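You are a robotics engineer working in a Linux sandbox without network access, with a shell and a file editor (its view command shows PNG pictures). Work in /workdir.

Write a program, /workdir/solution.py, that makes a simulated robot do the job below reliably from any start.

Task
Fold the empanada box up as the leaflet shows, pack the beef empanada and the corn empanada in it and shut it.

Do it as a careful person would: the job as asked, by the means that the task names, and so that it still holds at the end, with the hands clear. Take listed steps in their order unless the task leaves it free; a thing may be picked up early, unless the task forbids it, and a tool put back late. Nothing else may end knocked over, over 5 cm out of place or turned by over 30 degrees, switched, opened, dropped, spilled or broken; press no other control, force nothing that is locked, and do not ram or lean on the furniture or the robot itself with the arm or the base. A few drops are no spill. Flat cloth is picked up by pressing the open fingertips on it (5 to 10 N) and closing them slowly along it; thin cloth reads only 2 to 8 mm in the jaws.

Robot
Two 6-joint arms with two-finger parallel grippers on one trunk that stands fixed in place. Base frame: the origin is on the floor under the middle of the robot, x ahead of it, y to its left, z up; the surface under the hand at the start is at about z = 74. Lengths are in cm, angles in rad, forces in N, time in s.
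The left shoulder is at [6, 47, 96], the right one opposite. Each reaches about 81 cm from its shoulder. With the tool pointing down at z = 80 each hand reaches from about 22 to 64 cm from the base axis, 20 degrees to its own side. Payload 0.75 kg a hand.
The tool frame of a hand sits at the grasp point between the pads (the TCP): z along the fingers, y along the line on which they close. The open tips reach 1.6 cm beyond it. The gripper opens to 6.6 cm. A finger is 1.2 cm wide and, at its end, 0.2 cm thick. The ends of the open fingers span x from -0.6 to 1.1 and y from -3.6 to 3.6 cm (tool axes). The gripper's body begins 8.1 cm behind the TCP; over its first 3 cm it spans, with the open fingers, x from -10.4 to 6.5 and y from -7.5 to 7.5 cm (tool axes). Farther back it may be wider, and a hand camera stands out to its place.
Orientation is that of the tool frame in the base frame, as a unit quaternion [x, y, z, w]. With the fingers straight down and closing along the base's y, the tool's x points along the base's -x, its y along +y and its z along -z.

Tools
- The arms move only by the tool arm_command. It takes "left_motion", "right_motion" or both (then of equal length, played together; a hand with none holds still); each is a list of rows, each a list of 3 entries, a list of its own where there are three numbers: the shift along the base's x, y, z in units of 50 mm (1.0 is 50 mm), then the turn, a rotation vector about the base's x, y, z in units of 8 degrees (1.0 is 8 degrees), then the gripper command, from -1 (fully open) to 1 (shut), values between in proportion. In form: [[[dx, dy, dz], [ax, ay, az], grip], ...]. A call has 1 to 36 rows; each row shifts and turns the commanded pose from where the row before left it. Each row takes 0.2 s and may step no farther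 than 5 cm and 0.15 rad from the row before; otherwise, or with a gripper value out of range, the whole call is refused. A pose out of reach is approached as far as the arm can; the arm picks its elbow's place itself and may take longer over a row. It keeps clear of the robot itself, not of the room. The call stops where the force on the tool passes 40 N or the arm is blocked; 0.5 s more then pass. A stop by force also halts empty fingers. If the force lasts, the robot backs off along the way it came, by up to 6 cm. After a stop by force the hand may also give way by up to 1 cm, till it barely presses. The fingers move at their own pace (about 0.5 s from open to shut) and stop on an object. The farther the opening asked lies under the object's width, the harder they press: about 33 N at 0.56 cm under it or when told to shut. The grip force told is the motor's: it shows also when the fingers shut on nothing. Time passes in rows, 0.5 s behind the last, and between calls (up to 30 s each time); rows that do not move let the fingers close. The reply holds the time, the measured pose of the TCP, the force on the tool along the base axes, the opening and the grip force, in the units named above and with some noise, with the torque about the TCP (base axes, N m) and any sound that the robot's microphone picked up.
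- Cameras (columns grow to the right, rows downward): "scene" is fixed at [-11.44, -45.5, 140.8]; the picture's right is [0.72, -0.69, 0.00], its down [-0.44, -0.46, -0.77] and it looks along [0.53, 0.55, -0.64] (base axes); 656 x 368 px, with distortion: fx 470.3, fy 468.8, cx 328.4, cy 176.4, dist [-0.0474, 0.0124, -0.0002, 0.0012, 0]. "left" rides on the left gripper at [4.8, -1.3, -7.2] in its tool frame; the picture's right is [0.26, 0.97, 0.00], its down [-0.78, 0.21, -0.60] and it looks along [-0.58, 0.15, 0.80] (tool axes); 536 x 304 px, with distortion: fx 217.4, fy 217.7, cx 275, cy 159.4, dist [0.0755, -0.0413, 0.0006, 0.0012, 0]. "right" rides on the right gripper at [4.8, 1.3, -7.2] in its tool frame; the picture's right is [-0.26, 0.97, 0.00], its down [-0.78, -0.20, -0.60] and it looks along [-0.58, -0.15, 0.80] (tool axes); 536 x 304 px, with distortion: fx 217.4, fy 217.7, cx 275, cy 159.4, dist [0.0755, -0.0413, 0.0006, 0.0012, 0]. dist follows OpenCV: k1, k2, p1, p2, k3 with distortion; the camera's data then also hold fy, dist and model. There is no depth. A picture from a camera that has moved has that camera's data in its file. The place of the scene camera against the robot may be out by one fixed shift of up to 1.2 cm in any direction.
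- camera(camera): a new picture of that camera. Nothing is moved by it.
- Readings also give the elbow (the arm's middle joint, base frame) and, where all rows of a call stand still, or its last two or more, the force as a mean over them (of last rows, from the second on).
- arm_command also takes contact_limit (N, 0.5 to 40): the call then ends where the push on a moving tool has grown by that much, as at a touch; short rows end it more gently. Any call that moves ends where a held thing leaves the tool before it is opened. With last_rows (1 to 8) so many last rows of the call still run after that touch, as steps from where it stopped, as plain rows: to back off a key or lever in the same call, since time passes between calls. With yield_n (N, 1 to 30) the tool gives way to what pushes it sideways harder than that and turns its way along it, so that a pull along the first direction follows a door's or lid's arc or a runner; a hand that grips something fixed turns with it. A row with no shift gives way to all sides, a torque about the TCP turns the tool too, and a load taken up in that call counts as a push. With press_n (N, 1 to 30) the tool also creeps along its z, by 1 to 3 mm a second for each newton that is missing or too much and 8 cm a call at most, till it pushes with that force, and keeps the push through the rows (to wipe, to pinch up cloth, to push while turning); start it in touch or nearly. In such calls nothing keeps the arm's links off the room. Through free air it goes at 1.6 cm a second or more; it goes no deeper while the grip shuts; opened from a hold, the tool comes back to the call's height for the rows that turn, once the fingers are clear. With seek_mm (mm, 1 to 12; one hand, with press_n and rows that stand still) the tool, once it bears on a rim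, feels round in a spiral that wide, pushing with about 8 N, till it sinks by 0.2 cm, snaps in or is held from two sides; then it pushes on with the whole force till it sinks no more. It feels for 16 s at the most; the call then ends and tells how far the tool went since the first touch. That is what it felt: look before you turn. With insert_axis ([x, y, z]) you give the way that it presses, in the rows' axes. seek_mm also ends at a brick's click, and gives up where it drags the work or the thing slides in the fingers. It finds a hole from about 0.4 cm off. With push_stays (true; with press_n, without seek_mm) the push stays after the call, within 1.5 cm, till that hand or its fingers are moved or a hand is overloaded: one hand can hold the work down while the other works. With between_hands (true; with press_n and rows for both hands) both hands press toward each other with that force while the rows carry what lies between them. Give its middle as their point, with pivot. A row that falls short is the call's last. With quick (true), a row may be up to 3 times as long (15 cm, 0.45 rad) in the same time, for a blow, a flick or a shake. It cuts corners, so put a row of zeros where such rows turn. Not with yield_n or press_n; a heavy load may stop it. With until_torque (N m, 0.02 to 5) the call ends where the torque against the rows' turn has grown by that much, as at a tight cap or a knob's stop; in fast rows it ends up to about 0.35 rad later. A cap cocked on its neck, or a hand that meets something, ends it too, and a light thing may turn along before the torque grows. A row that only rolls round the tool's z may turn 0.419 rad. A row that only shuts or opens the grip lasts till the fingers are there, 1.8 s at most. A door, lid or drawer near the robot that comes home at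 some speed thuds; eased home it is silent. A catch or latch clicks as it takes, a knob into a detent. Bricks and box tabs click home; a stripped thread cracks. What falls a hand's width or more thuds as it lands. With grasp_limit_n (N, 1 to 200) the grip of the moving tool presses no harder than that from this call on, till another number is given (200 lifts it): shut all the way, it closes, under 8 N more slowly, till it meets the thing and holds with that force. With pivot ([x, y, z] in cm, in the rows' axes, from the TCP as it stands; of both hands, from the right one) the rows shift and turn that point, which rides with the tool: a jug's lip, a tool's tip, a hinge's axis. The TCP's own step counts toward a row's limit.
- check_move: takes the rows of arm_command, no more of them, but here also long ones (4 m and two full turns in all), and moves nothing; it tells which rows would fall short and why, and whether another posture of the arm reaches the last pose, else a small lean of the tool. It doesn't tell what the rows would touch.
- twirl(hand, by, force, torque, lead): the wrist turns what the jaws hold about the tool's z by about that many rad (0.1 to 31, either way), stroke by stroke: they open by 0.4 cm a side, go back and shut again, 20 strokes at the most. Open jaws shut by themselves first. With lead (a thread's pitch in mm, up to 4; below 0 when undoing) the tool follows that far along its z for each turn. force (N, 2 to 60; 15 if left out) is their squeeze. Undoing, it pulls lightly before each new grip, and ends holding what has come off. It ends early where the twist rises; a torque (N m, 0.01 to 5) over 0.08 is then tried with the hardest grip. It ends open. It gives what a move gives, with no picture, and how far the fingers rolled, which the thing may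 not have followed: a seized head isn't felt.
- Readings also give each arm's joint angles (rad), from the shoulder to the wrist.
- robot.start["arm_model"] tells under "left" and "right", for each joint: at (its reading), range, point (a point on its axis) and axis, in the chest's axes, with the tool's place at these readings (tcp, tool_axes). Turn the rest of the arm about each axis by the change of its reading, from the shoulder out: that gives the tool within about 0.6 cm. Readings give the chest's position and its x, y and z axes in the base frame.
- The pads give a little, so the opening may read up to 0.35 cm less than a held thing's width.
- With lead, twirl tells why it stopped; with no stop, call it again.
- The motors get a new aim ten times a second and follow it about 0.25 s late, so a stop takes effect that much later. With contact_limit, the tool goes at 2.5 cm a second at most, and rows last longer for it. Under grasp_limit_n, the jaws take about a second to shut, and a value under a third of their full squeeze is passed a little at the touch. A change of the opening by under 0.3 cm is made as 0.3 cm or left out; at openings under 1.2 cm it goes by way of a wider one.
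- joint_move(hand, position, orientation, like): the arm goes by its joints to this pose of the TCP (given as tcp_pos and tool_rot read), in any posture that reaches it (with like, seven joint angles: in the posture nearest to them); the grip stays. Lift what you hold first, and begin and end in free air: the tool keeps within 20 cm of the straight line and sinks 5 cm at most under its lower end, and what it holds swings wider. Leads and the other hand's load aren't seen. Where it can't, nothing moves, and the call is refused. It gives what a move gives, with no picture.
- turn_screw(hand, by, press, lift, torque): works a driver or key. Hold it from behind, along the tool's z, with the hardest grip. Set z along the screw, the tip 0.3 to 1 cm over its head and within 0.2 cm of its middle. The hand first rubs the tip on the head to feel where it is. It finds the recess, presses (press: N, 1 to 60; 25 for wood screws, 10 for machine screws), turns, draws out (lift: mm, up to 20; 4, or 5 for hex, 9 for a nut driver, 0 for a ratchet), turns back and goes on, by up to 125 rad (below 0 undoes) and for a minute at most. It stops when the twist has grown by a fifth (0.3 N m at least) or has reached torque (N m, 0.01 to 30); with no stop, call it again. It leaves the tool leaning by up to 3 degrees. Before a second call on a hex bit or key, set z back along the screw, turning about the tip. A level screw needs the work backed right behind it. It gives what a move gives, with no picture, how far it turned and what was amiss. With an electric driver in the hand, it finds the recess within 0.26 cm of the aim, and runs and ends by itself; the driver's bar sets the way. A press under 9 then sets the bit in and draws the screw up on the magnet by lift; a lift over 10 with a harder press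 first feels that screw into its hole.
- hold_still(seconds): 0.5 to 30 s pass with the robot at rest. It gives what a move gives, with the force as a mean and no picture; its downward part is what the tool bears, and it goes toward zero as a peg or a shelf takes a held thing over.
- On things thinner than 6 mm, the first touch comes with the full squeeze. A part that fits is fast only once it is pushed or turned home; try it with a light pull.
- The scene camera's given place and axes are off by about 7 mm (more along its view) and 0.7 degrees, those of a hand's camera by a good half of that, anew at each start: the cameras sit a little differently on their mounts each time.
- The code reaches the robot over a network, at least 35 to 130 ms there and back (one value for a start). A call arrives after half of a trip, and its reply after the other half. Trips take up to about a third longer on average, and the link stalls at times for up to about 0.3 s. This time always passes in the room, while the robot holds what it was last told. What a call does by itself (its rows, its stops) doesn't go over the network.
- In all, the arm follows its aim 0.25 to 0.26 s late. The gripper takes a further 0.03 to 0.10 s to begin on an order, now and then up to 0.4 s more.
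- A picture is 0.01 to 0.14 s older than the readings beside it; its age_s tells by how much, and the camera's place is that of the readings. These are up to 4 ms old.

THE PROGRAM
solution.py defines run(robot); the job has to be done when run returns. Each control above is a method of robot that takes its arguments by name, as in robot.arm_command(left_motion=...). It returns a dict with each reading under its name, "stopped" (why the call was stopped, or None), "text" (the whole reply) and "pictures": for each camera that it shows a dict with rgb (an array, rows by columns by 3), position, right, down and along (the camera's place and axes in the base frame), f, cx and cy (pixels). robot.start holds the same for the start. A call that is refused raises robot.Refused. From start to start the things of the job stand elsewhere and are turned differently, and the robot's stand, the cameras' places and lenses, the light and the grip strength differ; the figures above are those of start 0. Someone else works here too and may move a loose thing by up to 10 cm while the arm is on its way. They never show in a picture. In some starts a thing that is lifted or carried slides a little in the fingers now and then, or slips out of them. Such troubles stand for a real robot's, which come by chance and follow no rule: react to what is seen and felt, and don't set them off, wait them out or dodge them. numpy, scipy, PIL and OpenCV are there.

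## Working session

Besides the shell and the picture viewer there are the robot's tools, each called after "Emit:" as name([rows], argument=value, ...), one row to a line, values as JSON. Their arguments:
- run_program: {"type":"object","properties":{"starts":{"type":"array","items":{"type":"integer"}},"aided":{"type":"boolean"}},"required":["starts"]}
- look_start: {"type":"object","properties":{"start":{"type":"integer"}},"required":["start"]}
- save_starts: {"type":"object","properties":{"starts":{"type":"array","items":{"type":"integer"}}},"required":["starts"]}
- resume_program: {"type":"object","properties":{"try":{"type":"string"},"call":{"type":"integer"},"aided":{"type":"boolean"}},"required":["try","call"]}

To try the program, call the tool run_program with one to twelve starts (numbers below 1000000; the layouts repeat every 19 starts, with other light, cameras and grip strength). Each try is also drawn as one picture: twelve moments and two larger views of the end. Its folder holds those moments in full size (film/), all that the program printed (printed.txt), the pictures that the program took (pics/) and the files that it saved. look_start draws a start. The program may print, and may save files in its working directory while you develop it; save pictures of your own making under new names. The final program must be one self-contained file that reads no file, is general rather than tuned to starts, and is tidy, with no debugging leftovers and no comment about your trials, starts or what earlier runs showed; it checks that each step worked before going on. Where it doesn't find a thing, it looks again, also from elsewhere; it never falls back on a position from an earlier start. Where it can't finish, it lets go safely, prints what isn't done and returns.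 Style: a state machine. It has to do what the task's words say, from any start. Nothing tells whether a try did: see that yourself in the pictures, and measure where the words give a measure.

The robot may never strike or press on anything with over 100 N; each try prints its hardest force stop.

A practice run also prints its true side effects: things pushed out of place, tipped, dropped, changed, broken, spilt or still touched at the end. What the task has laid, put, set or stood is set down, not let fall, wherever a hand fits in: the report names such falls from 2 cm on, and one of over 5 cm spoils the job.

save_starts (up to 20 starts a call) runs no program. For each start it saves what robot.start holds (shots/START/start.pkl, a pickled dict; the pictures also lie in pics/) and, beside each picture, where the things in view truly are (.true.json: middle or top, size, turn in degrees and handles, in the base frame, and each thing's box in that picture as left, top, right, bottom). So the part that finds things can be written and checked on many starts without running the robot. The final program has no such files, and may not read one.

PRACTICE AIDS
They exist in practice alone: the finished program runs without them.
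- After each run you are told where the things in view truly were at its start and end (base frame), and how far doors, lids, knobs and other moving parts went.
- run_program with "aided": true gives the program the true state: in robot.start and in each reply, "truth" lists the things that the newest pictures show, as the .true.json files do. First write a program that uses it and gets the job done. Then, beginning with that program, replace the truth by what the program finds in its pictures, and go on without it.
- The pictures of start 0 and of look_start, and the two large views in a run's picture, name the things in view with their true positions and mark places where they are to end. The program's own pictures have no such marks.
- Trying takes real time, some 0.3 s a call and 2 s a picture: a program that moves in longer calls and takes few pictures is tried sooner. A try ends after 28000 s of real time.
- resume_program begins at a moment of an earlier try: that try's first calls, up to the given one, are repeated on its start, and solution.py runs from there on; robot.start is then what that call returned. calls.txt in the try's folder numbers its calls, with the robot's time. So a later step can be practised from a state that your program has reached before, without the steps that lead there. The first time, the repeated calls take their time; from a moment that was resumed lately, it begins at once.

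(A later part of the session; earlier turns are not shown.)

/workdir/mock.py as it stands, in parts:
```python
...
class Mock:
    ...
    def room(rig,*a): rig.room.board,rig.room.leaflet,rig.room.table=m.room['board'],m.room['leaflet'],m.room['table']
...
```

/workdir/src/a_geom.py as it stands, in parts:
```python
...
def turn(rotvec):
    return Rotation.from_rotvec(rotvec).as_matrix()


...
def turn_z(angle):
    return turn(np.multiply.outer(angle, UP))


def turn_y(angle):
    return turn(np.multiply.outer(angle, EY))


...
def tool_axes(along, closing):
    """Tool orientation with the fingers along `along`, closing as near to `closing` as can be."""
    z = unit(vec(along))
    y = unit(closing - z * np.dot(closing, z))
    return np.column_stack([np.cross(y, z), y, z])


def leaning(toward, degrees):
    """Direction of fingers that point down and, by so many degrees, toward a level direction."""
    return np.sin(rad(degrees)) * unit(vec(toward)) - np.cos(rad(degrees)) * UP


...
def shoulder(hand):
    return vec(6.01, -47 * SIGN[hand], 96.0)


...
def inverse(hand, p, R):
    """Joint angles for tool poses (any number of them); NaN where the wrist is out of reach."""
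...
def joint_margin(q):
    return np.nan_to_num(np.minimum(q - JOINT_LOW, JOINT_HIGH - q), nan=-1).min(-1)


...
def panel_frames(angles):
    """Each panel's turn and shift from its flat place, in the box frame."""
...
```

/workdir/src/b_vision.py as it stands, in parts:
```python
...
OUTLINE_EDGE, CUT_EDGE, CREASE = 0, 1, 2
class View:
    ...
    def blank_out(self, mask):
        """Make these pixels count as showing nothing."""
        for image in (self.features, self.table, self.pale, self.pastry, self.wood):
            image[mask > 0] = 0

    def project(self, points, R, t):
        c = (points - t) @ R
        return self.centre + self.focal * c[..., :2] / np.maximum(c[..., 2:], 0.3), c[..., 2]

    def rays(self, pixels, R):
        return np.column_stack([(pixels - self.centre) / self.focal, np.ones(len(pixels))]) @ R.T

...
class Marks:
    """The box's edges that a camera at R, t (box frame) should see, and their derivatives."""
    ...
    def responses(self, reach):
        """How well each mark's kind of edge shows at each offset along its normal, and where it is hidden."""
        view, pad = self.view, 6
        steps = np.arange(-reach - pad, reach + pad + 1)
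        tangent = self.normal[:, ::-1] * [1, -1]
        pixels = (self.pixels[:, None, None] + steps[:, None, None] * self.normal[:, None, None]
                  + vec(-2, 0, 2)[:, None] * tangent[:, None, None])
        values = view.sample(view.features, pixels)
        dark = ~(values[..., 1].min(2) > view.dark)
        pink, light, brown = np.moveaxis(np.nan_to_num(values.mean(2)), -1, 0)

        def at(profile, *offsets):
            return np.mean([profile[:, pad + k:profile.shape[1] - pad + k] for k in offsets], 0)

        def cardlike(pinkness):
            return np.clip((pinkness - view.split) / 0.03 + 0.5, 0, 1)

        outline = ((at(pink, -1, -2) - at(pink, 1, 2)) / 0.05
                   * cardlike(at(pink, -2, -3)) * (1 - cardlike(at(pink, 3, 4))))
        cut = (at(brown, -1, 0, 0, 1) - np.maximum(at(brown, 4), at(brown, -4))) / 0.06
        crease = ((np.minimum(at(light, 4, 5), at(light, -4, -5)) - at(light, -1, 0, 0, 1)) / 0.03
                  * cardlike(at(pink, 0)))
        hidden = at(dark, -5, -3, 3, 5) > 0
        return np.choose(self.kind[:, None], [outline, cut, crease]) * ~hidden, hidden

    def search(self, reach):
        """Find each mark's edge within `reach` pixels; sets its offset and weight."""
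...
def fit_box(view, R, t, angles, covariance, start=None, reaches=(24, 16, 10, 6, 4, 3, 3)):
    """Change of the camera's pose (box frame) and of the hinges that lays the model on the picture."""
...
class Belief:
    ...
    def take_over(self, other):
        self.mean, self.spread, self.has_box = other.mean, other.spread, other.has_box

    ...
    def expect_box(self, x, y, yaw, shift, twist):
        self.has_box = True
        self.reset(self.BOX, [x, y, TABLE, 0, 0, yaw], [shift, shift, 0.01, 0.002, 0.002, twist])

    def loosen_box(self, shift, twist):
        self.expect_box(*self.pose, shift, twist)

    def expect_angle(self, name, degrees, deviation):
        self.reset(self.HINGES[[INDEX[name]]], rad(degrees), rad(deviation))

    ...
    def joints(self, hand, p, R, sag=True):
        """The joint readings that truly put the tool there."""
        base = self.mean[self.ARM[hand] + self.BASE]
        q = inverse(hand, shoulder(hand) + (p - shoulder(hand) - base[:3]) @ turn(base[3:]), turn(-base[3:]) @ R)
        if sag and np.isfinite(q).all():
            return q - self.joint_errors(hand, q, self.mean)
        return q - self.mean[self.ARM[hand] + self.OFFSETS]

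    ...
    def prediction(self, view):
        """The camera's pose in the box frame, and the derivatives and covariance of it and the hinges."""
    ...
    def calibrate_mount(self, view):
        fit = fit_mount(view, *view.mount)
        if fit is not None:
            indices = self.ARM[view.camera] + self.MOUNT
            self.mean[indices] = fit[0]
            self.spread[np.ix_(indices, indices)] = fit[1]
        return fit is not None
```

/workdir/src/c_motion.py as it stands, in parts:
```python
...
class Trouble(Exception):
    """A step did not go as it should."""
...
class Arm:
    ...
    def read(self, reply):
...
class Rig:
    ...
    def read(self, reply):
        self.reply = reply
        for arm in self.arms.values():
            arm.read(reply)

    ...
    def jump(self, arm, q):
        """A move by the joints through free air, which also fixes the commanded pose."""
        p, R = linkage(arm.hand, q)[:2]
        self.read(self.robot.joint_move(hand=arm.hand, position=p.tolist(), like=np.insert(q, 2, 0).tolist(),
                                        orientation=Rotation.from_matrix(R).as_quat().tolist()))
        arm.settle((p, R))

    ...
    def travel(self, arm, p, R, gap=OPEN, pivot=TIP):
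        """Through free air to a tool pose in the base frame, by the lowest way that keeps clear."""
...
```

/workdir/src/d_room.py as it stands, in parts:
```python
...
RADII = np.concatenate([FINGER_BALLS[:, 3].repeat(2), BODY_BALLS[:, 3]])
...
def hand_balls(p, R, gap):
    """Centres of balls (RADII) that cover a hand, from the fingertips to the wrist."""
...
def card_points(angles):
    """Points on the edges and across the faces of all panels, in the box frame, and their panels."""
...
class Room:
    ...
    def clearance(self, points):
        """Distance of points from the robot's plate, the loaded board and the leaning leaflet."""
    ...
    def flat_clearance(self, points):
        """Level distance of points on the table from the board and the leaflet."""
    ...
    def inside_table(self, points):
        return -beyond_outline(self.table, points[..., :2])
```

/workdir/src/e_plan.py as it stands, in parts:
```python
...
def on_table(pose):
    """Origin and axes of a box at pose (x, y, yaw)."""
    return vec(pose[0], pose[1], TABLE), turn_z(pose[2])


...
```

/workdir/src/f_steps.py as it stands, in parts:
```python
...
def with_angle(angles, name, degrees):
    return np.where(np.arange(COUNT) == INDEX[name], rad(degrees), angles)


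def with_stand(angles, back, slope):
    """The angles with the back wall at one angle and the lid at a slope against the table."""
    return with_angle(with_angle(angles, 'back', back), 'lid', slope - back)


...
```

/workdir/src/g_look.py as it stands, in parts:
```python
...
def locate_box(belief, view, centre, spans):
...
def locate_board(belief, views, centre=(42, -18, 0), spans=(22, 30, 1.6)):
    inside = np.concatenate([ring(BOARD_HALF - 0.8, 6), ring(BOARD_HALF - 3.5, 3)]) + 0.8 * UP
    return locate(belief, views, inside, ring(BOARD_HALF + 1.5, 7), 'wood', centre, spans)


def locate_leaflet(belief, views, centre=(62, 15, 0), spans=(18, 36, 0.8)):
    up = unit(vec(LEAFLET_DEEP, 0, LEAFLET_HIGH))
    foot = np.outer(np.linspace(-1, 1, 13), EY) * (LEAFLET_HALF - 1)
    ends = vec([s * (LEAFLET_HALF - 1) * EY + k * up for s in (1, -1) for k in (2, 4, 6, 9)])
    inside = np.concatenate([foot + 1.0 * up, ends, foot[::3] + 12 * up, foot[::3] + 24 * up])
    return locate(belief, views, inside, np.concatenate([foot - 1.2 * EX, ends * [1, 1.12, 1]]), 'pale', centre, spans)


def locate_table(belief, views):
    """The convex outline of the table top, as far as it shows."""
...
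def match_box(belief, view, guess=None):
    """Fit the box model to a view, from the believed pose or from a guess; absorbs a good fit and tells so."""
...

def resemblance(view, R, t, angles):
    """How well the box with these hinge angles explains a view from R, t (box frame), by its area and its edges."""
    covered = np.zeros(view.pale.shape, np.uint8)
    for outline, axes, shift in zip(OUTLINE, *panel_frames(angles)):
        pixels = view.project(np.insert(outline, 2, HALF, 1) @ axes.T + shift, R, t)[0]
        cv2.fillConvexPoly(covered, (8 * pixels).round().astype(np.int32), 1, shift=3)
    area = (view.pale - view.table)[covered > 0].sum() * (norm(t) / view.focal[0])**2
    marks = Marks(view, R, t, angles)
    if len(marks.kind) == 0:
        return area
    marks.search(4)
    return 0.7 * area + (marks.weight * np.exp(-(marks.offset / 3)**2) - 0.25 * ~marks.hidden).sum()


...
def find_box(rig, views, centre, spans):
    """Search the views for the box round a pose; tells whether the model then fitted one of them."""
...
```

View /workdir/v/a.png

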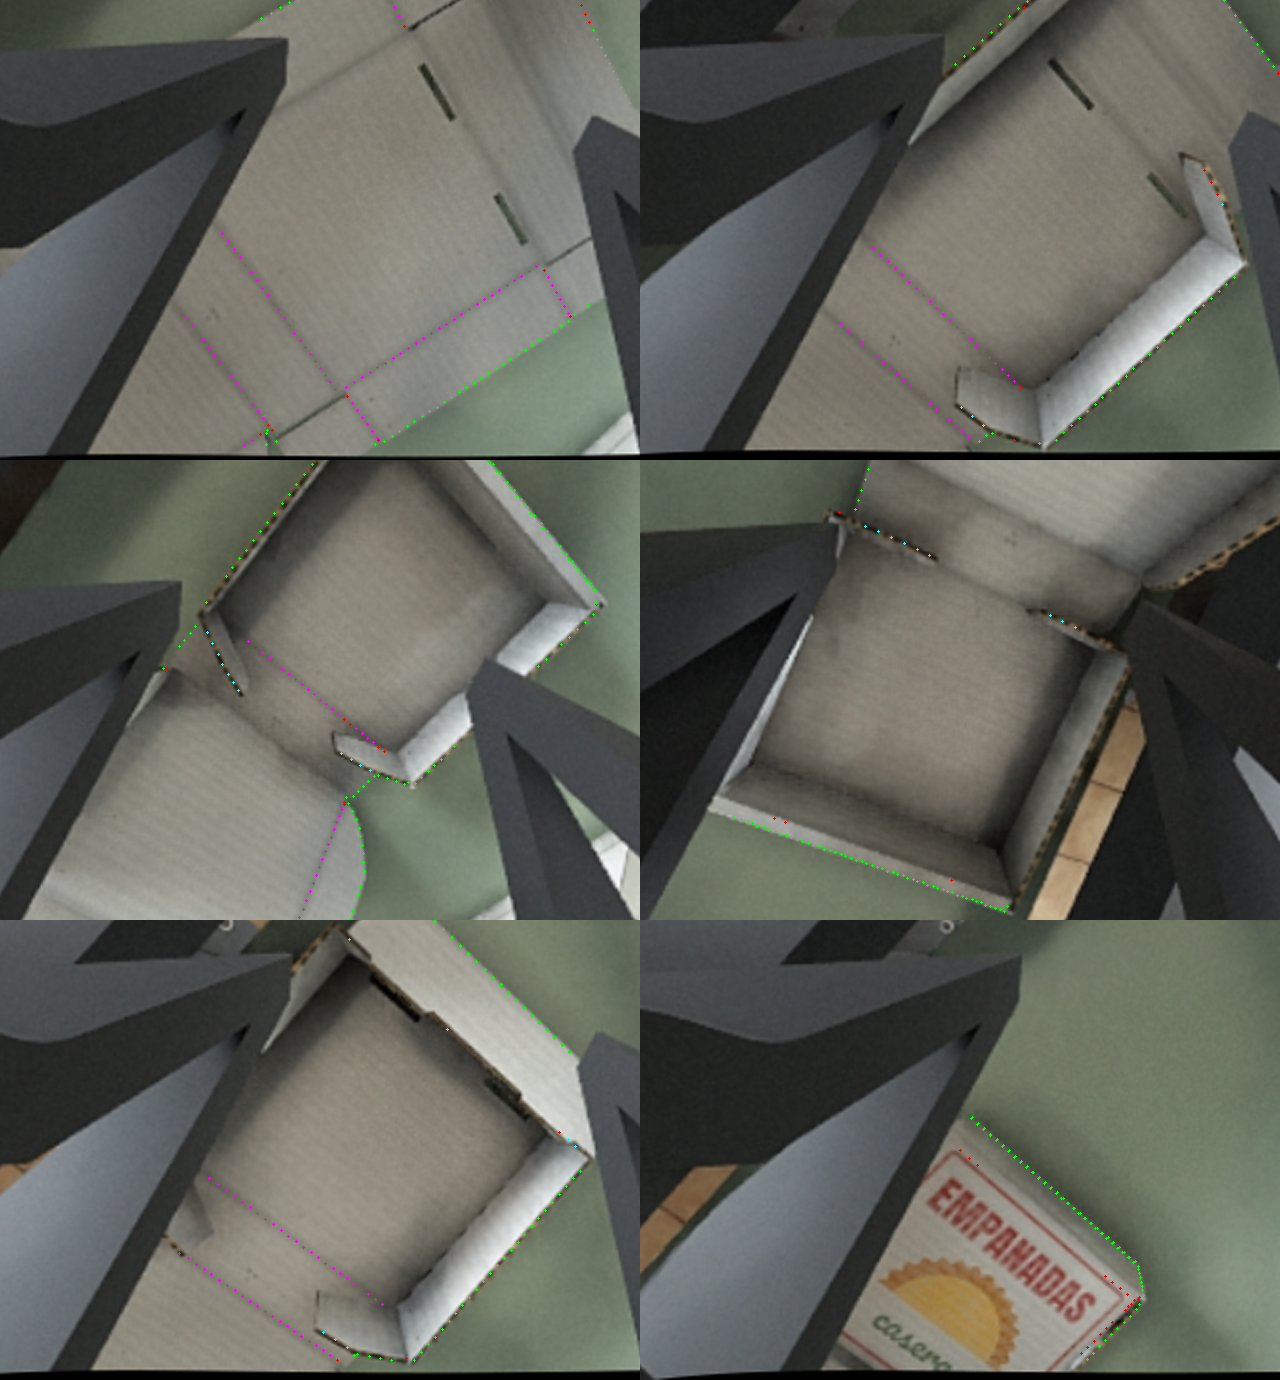

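```bash
cd /workdir && cp -r src /tmp/src_055 && python3 - <<'EOF'
# ---- vision
s=open('src/b_vision.py').read()
s=s.replace('''        """Make these pixels count as showing nothing."""
''','''        """Make these pixels count as showing nothing."""
        self.covered = mask > 0
''').replace("image[mask > 0] = 0","image[self.covered] = 0")
s=s.replace("""        dark = ~(values[..., 1].min(2) > view.dark)
""","""        dark = ~(values[..., 1].min(2) > view.dark - 0.7 * (self.kind == CUT_EDGE)[:, None])
""")
s=s.replace("""        cut = (at(brown, -1, 0, 0, 1) - np.maximum(at(brown, 4), at(brown, -4))) / 0.06
""","""        cut = ((at(brown, -1, 0, 0, 1) - np.maximum(at(brown, 4), at(brown, -4))) / 0.06
               + np.clip((np.minimum(at(light, 4), at(light, -4)) - at(light, -1, 0, 0, 1)) / 0.25, 0, 1))
""")
open('src/b_vision.py','w').write(s)

s=open('src/d_room.py').read()
s+='''
    def bare_table(self, eye, rays):
        """Which rays end on the bare table top."""
        points = eye + rays * (TABLE - eye[2]) / np.minimum(rays[:, 2:], -1e-3)
        return (self.inside_table(points) > 0.5) & (self.flat_clearance(points) > 0.5)
'''
open('src/d_room.py','w').write(s)

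s=open('src/g_look.py').read()
head=s[:s.index("def resemblance(")]
tail='''def find_box(belief, views, centre, spans):
    """Search the views for the box round a pose; the belief with the box there, or None if the model fits nowhere."""
    halves = [vec(0, 0, 0), vec(0, 0, np.pi)] if spans[2] > 1.5 else [ZERO]
    guesses = [(*locate_box(belief, view, centre + half, spans), view) for view in views for half in halves]
    for pose, _, view in sorted(guesses, key=lambda guess: -guess[1]):
        trial = copy.deepcopy(belief)
        trial.expect_box(*pose, 3, 0.12)
        if match_box(trial, view) and view.marks.matched.sum() > 45:
            return trial
    return None


def resemblance(view, R, t, angles):
    """How well the box with these hinge angles explains a view from R, t (box frame), by its area and its edges."""
    covered = np.zeros(view.pale.shape, np.uint8)
    for outline, axes, shift in zip(OUTLINE, *panel_frames(angles)):
        pixels = view.project(np.insert(outline, 2, HALF, 1) @ axes.T + shift, R, t)[0]
        cv2.fillConvexPoly(covered, (8 * pixels).round().astype(np.int32), 1, shift=3)
    area = (view.pale * view.backdrop - view.table)[covered > 0].sum() * (norm(t) / view.focal[0])**2
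    marks = Marks(view, R, t, angles)
    if len(marks.kind) == 0:
        return 0.6 * area
    marks.search(4)
    edges = marks.weight * np.exp(-(marks.offset / 3)**2) - 0.25 * ~marks.hidden
    return 0.6 * area + edges[marks.kind != CREASE].sum() * min(1, 40 / norm(t))


def scan_hinges(belief, views, names):
    """Try these hinges at all angles; they stay as expected unless the views clearly speak for others."""
    cameras = []
    for view in views:
        R, t, _, covariance = belief.prediction(view)
        fit = fit_box(view, R, t, belief.angles, covariance)
        if fit is not None:
            cameras.append((view, turn(fit[0][3:6]) @ R, t + fit[0][:3]))
    expected = angles = belief.angles

    def score(option):
        return (sum(resemblance(*camera, option) for camera in cameras)
                - np.interp(deg(np.abs(option - expected)), (0, 8, 25, 125), (0, 0.6, 4, 6)).sum())

    for name in names * min(len(names), 2):
        options = [with_angle(angles, name, a) for a in range(0, 126, 3 if name in ('back', 'lid') else 6)]
        if name == 'back':
            slope = deg(angles[INDEX['back']] + angles[INDEX['lid']])
            options += [with_stand(angles, a, slope) for a in range(0, 93, 4)]
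        angles = max([angles] + options, key=score)
    for name in names:
        belief.expect_angle(name, deg(angles[INDEX[name]]), 4)


def explain(belief, views, names):
    """The belief after scanning these hinges and fitting the box to the views; None if it fits none."""
    trial = copy.deepcopy(belief)
    scan_hinges(trial, views, names)
    fitted = [view for view in views if match_box(trial, view)]
    return trial if sum(view.marks.matched.sum() for view in fitted) > 40 else None


# ---------------------------------------------------------------- looking

CAMERA_PLACE = vec(4.8, 0, -7.2)
PARKED = {'left': vec(27, 42, 100), 'right': vec(27, -38, 100)}
LOOKOUTS = {'left': ((38, 22), (46, 36), (36, 6)), 'right': ((42, -20), (48, -8), (34, -30))}


class Moved(Trouble):
    """A thing is not where it was."""


def parked(hand):
    return PARKED[hand], tool_axes(-UP, turn_z(SIGN[hand] * 0.4) @ EY)


def park(rig, *arms):
    for arm in arms:
        if norm(arm.aim()[0] - PARKED[arm.hand]) > 3:
            rig.travel(arm, *parked(arm.hand))


def viewpoints(rig, arm, target, distances, aims=(43,)):
    """Reachable tool poses, with their joint angles, from which a hand's camera sees a point so far off the fingers."""
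    eyes = vec([CAMERA_PLACE + distance * turn_y(-rad(aim)) @ UP for distance in distances for aim in aims])
    R = vec([tool_axes(leaning(toward, lean), np.cross(UP, toward))
             for toward in turn_z(rad(np.arange(0, 360, 20))) @ EX for lean in (-30, -15, 0, 15, 30)])
    p, R = np.concatenate([target - R @ eye for eye in eyes]), np.concatenate([R] * len(eyes))
    q = rig.belief.joints(arm.hand, p, R, sag=False)
    clear = (rig.clearance(hand_balls(p, R, OPEN)) - RADII).min(1)
    good = (joint_margin(q) > 0.1) & (clear > 4) & (np.abs(q[:, 3]) < 1.3) & (q[:, 4] > 0.5) & (p[:, 2] > TABLE + 11)
    return p[good], R[good], q[good]


def look_with(rig, arm):
    view = rig.view(arm.hand)
    if arm.opening > OPEN - 0.1:
        arm.view, arm.mounted = view, arm.mounted or rig.belief.calibrate_mount(view)
    return view


def look_from_best(rig, arm, p, R, costs):
    """A view from the cheapest of these tool poses that the hand can get to."""
    park(rig, rig.arms[OTHER[arm.hand]])
    for k in np.argsort(costs)[:5]:
        try:
            rig.travel(arm, p[k], R[k])
            return look_with(rig, arm)
        except NoWay:
            continue
    raise NoWay(f'the {arm.hand} hand has no place to look from')


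def look_down(rig, arm, spot):
    """A view of a spot of the table by a hand's camera, as steeply from above as the arm can."""
    p, R, q = viewpoints(rig, arm, vec(*spot[:2], TABLE + 2), (30,), (24,))
    return look_from_best(rig, arm, p, R, norm(q - arm.q, axis=1) / 8 + R[:, 2] @ turn_y(-rad(24)) @ UP)


def doubt(rig, arm, p, R, names):
    """How uncertain the box's place and these hinges would be after a look from this tool pose."""
    view, (origin, axes) = arm.view, on_table(rig.belief.pose)
    eye, aim = p + R @ view.mount[1], R @ view.mount[0]
    marks = Marks(view, axes.T @ aim, (eye - origin) @ axes, rig.belief.angles)
    covered = cv2.dilate(view.covered.astype(np.uint8), np.ones((25, 25)))[tuple(marks.pixels.round().astype(int).T[::-1])]
    backed = (marks.kind != OUTLINE_EDGE) | rig.room.bare_table(eye, view.rays(marks.pixels, aim))
    jacobian = marks.jacobian[backed & (covered == 0)] / 4
    watched = np.isin(NAMES, names)
    prior = np.concatenate([[0.8] * 3, [0.02] * 3, np.where(watched, 0.4, 0.04)])
    spread = np.sqrt(np.diag(np.linalg.inv(jacobian.T @ jacobian + np.diag(prior**-2))))
    return 3 * spread[:3].sum() + deg(spread[6:][watched]).sum() + 100 / (10 + len(jacobian))


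def look_at_hinges(rig, names, earlier):
    """A view that shows the box and these hinges well, from another side than the earlier views."""
    origin, axes = on_table(rig.belief.pose)
    points, panels = card_points(rig.belief.angles)
    shown = np.isin(panels, [INDEX[name] for name in names or ['floor']])
    target, choices = origin + axes @ (0.7 * points[shown].mean(0) + 0.3 * points.mean(0)), []
    for arm in rig.arms.values():
        p, R, q = viewpoints(rig, arm, target, (30,), (22, 43))
        costs = vec([doubt(rig, arm, *pose, names) for pose in zip(p, R)]) + norm(q - arm.q, axis=1) / 2
        for view in earlier:
            costs += np.maximum(20 - norm(p + R @ CAMERA_PLACE - view.t, axis=1), 0)
        choices.append((costs.min(initial=np.inf) + (arm is rig.right), arm, p, R, costs))
    return look_from_best(rig, *min(choices, key=lambda choice: choice[0])[1:])


def inspect(rig, names=()):
    """Bring the box's pose and these hinges up to date; what is not as expected is looked at again."""
    belief, names, views = rig.belief, list(names), []
    belief.loosen_box(0.8, 0.04)
    for look in range(4):
        views.append(look_at_hinges(rig, names, views))
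        if look == 0:
            views.append(rig.view('scene'))
        found = explain(belief, views, names)
        if found is None:
            moved = find_box(belief, views[-2:], belief.pose, (14, 14, 0.7))
            if moved is not None:
                belief.expect_box(*moved.pose, 0.8, 0.04)
                found = explain(belief, views, names)
        if found is not None and (look > 0 or np.abs(found.angles - belief.angles).max() < rad(9)):
            belief.take_over(found)
            return
    raise Trouble('the box was not found')


def check_box(rig, arm):
    """Refine the box's pose with a hand's camera just before that hand touches it."""
    before = rig.belief.pose
    rig.belief.loosen_box(0.4, 0.02)
    for camera in (arm.hand, 'scene'):
        view = rig.view(camera)
        if match_box(rig.belief, view):
            if norm((rig.belief.pose - before) * [1, 1, 15]) > 2.0:
                raise Moved('the box has shifted')
            if view.marks.matched.sum() > 35:
                return
        elif rig.wary and view.marks is not None and (~view.marks.hidden).sum() > 35:
            raise Moved('the box is not where it was')


def calibrate(rig, arm, count):
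    """Look at the box in several different postures, which tells the arm's errors; returns the views."""
    origin, axes = on_table(rig.belief.pose)
    middle = origin + 6 * axes[:, 1]
    nearer = middle + 9 * axes[:, 1] * np.sign((shoulder(arm.hand) - middle) @ axes[:, 1])
    p, R, q = (np.concatenate(part) for part in zip(*(viewpoints(rig, arm, spot, (27, 34)) for spot in (middle, nearer))))
    views, tried, weights = [], [arm.q], vec(1, 1, 1, 1.5, 1.5, 0.6)
    while len(views) < count and len(tried) <= count + 3 and len(q):
        view = look_from_best(rig, arm, p, R, -cdist(q * weights, vec(tried) * weights).min(1))
        tried.append(arm.q)
        if match_box(rig.belief, view) or match_box(
                rig.belief, view, locate_box(rig.belief, view, rig.belief.pose, (7, 7, 0.25))[0]):
            views.append(view)
    arm.calibrated = len(views) >= count - 1
    return views


def map_room(rig, views):
    board, board_score = locate_board(rig.belief, views)
    leaflet, leaflet_score = locate_leaflet(rig.belief, views)
    rig.room.board = board if board_score > 0.5 else None
    rig.room.leaflet = leaflet if leaflet_score > 0.5 else None
    rig.room.table = locate_table(rig.belief, views)


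def survey(rig):
    """Find the table, the box, the board and the leaflet, and learn the arms' and cameras' errors."""
    views = []
    for arm in rig.arms.values():
        views.append(look_with(rig, arm))
        rig.jump(arm, inverse(arm.hand, *parked(arm.hand)))
    views.append(rig.view('scene'))
    map_room(rig, views)
    for spot in (*LOOKOUTS['left'], None):
        found = find_box(rig.belief, [view for view in views[-3:] if view.camera != 'right'], vec(40, 20, 0), (20, 28, np.pi / 2))
        if found is not None:
            break
        if spot is None:
            raise Trouble('the box was not found')
        views.append(look_down(rig, rig.left, spot))
    rig.belief.take_over(found)
    rig.belief.loosen_box(2, 0.08)
    for view in views:
        match_box(rig.belief, view)
    map_room(rig, views)
    views += calibrate(rig, rig.left, 4) + calibrate(rig, rig.right, 4)
    for spot in LOOKOUTS['right']:
        views.append(look_down(rig, rig.right, spot))
        map_room(rig, views)
        if rig.room.board is not None:
            break
'''
open('src/g_look.py','w').write(head+tail)
EOF
cat /workdir/t12.py | head -30; grep -n "look r\|look l\|look s" runs/035_start0/log.txt | head -14
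```

```text
from devtools import *
import vis0,time
ims=[]
for i in range(19):
    st=pickle.load(open(f'shots/{i}/start.pkl','rb')); T={t['name']:t for t in vis0.startthings(i)}
    class Rb: start=st
    g=Rig(Rb); b=g.belief; V={c:g.view(c,st['pictures'][c]) for c in('scene','left','right')}; t=time.time()
    tp=vis0.truepose(list(T.values())); o=f'{i}'
    best=None
    for c,v in V.items():
        p,s=locate_box(b,v,vec(40,20,0),(18,26,np.pi)); o+=f' {c[0]} {norm(p[:2]-tp[0][:2]):.1f} {deg(wrap(p[2]-tp[1])):.0f} s{s:.2f}|'; v.found=p,s
    p=max((v.found for v in V.values()),key=lambda f:f[1])[0]; b.expect_box(*p,4,0.15)
    o+=str([int(match_box(b,v,v.found[0] if norm(v.found[0][:2]-p[:2])<7 and abs(wrap(v.found[0][2]-p[2]))<0.3 else None)) for v in V.values()])
    bp,bs=locate_board(b,V.values()); lp,ls=locate_leaflet(b,V.values()); tb=locate_table(b,V.values())
    if 'serving board' in T: o+=f" board {norm(bp[:2]-T['serving board']['centre'][:2]):.1f} {deg(wrap(2*(bp[2]-rad(T['serving board']['yaw']))))/2:.0f}"
    print(o,f's{bs:.2f} leaf {r1(lp[:2])} {deg(lp[2]):.0f} s{ls:.2f} t{time.time()-t:.0f}')
    v=V['scene']; im=v.rgb[...,::-1].astype(np.uint8).copy(); R,t=b.camera(v)
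    def poly(P,c): cv2.polylines(im,[v.project(P,R,t)[0].astype(np.int32)],True,c,2)
    poly(placed(bp,vec([[7.5,10.5,0.8],[7.5,-10.5,0.8],[-7.5,-10.5,0.8],[-7.5,10.5,0.8]])),(0,0,255))
    poly(placed(lp,vec([[0,21,0],[0,-21,0],[19.3,-21,26.5],[19.3,21,26.5]])),(255,0,0)); poly(np.c_[tb,np.full(len(tb),74)],(0,255,255)); ims.append(cv2.resize(im,(380,213)))
    pickle.dump(dict(box=np.r_[tp[0][:2],tp[1]],board=bp,leaflet=lp,table=tb),open(f'v/room{i}.pkl','wb'))
sheet(ims,4)
2:29 look l ok 122/131 d[-0.1, -0.01],-0.1 err[0.2, 0.1],-0 | 41.8,21.8,164  | 
6:35 look l ok 207/218 d[0.67, 0.57],-0.3 err[0.2, -0.2],-0 | 41.1,18.7,164  | 
9:40 look r ok 197/221 d[0.35, -0.03],0.1 err[0.5, -0.2],-0 | 41.1,18.7,164  | 
19:53 look l ok 165/176 d[-0.1, 0.37],0.2 err[0.2, 0.2],0 | 41.3,18.7,164  | 
21:56 look l ok 102/110 d[-0.15, -0.1],0.0 err[0.1, 0.1],0 | 41.3,18.7,164  | 
25:62 look l ok 199/210 d[-0.77, -1.19],0.6 err[0.1, -0.0],-0 | 43.6,19.7,165  | 
28:67 look l ok 180/186 d[0.29, 0.09],0.4 err[0.4, 0.1],0 | 43.6,19.7,165  | 
34:76 look l ok 212/198 d[0.01, 0.28],-0.7 err[0.3, 0.2],0 | 43.8,19.8,164  | 
36:79 look l ok 59/60 d[-0.07, -0.09],-0.1 err[0.2, 0.1],0 | 43.8,19.8,164  | 
40:85 look l ok 188/200 d[-0.2, -0.23],0.1 err[0.2, 0.0],0 | 33.2,17.8,174  | 
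43:91 look r ok 170/223 d[0.2, 0.02],-0.0 err[0.3, 0.0],0 | 33.3,17.8,174  | 
53:104 look l ok 117/131 d[0.23, -0.02],0.2 err[0.4, 0.1],1 | 33.4,17.7,174  | 
56:109 look l ok 73/73 d[0.0, 0.04],-0.4 err[0.4, 0.1],0 | 33.4,17.7,174  | 
62:118 look l ok 121/140 d[0.0, 0.04],0.4 err[0.4, 0.2],1 | 33.4,17.7,174  | 
```

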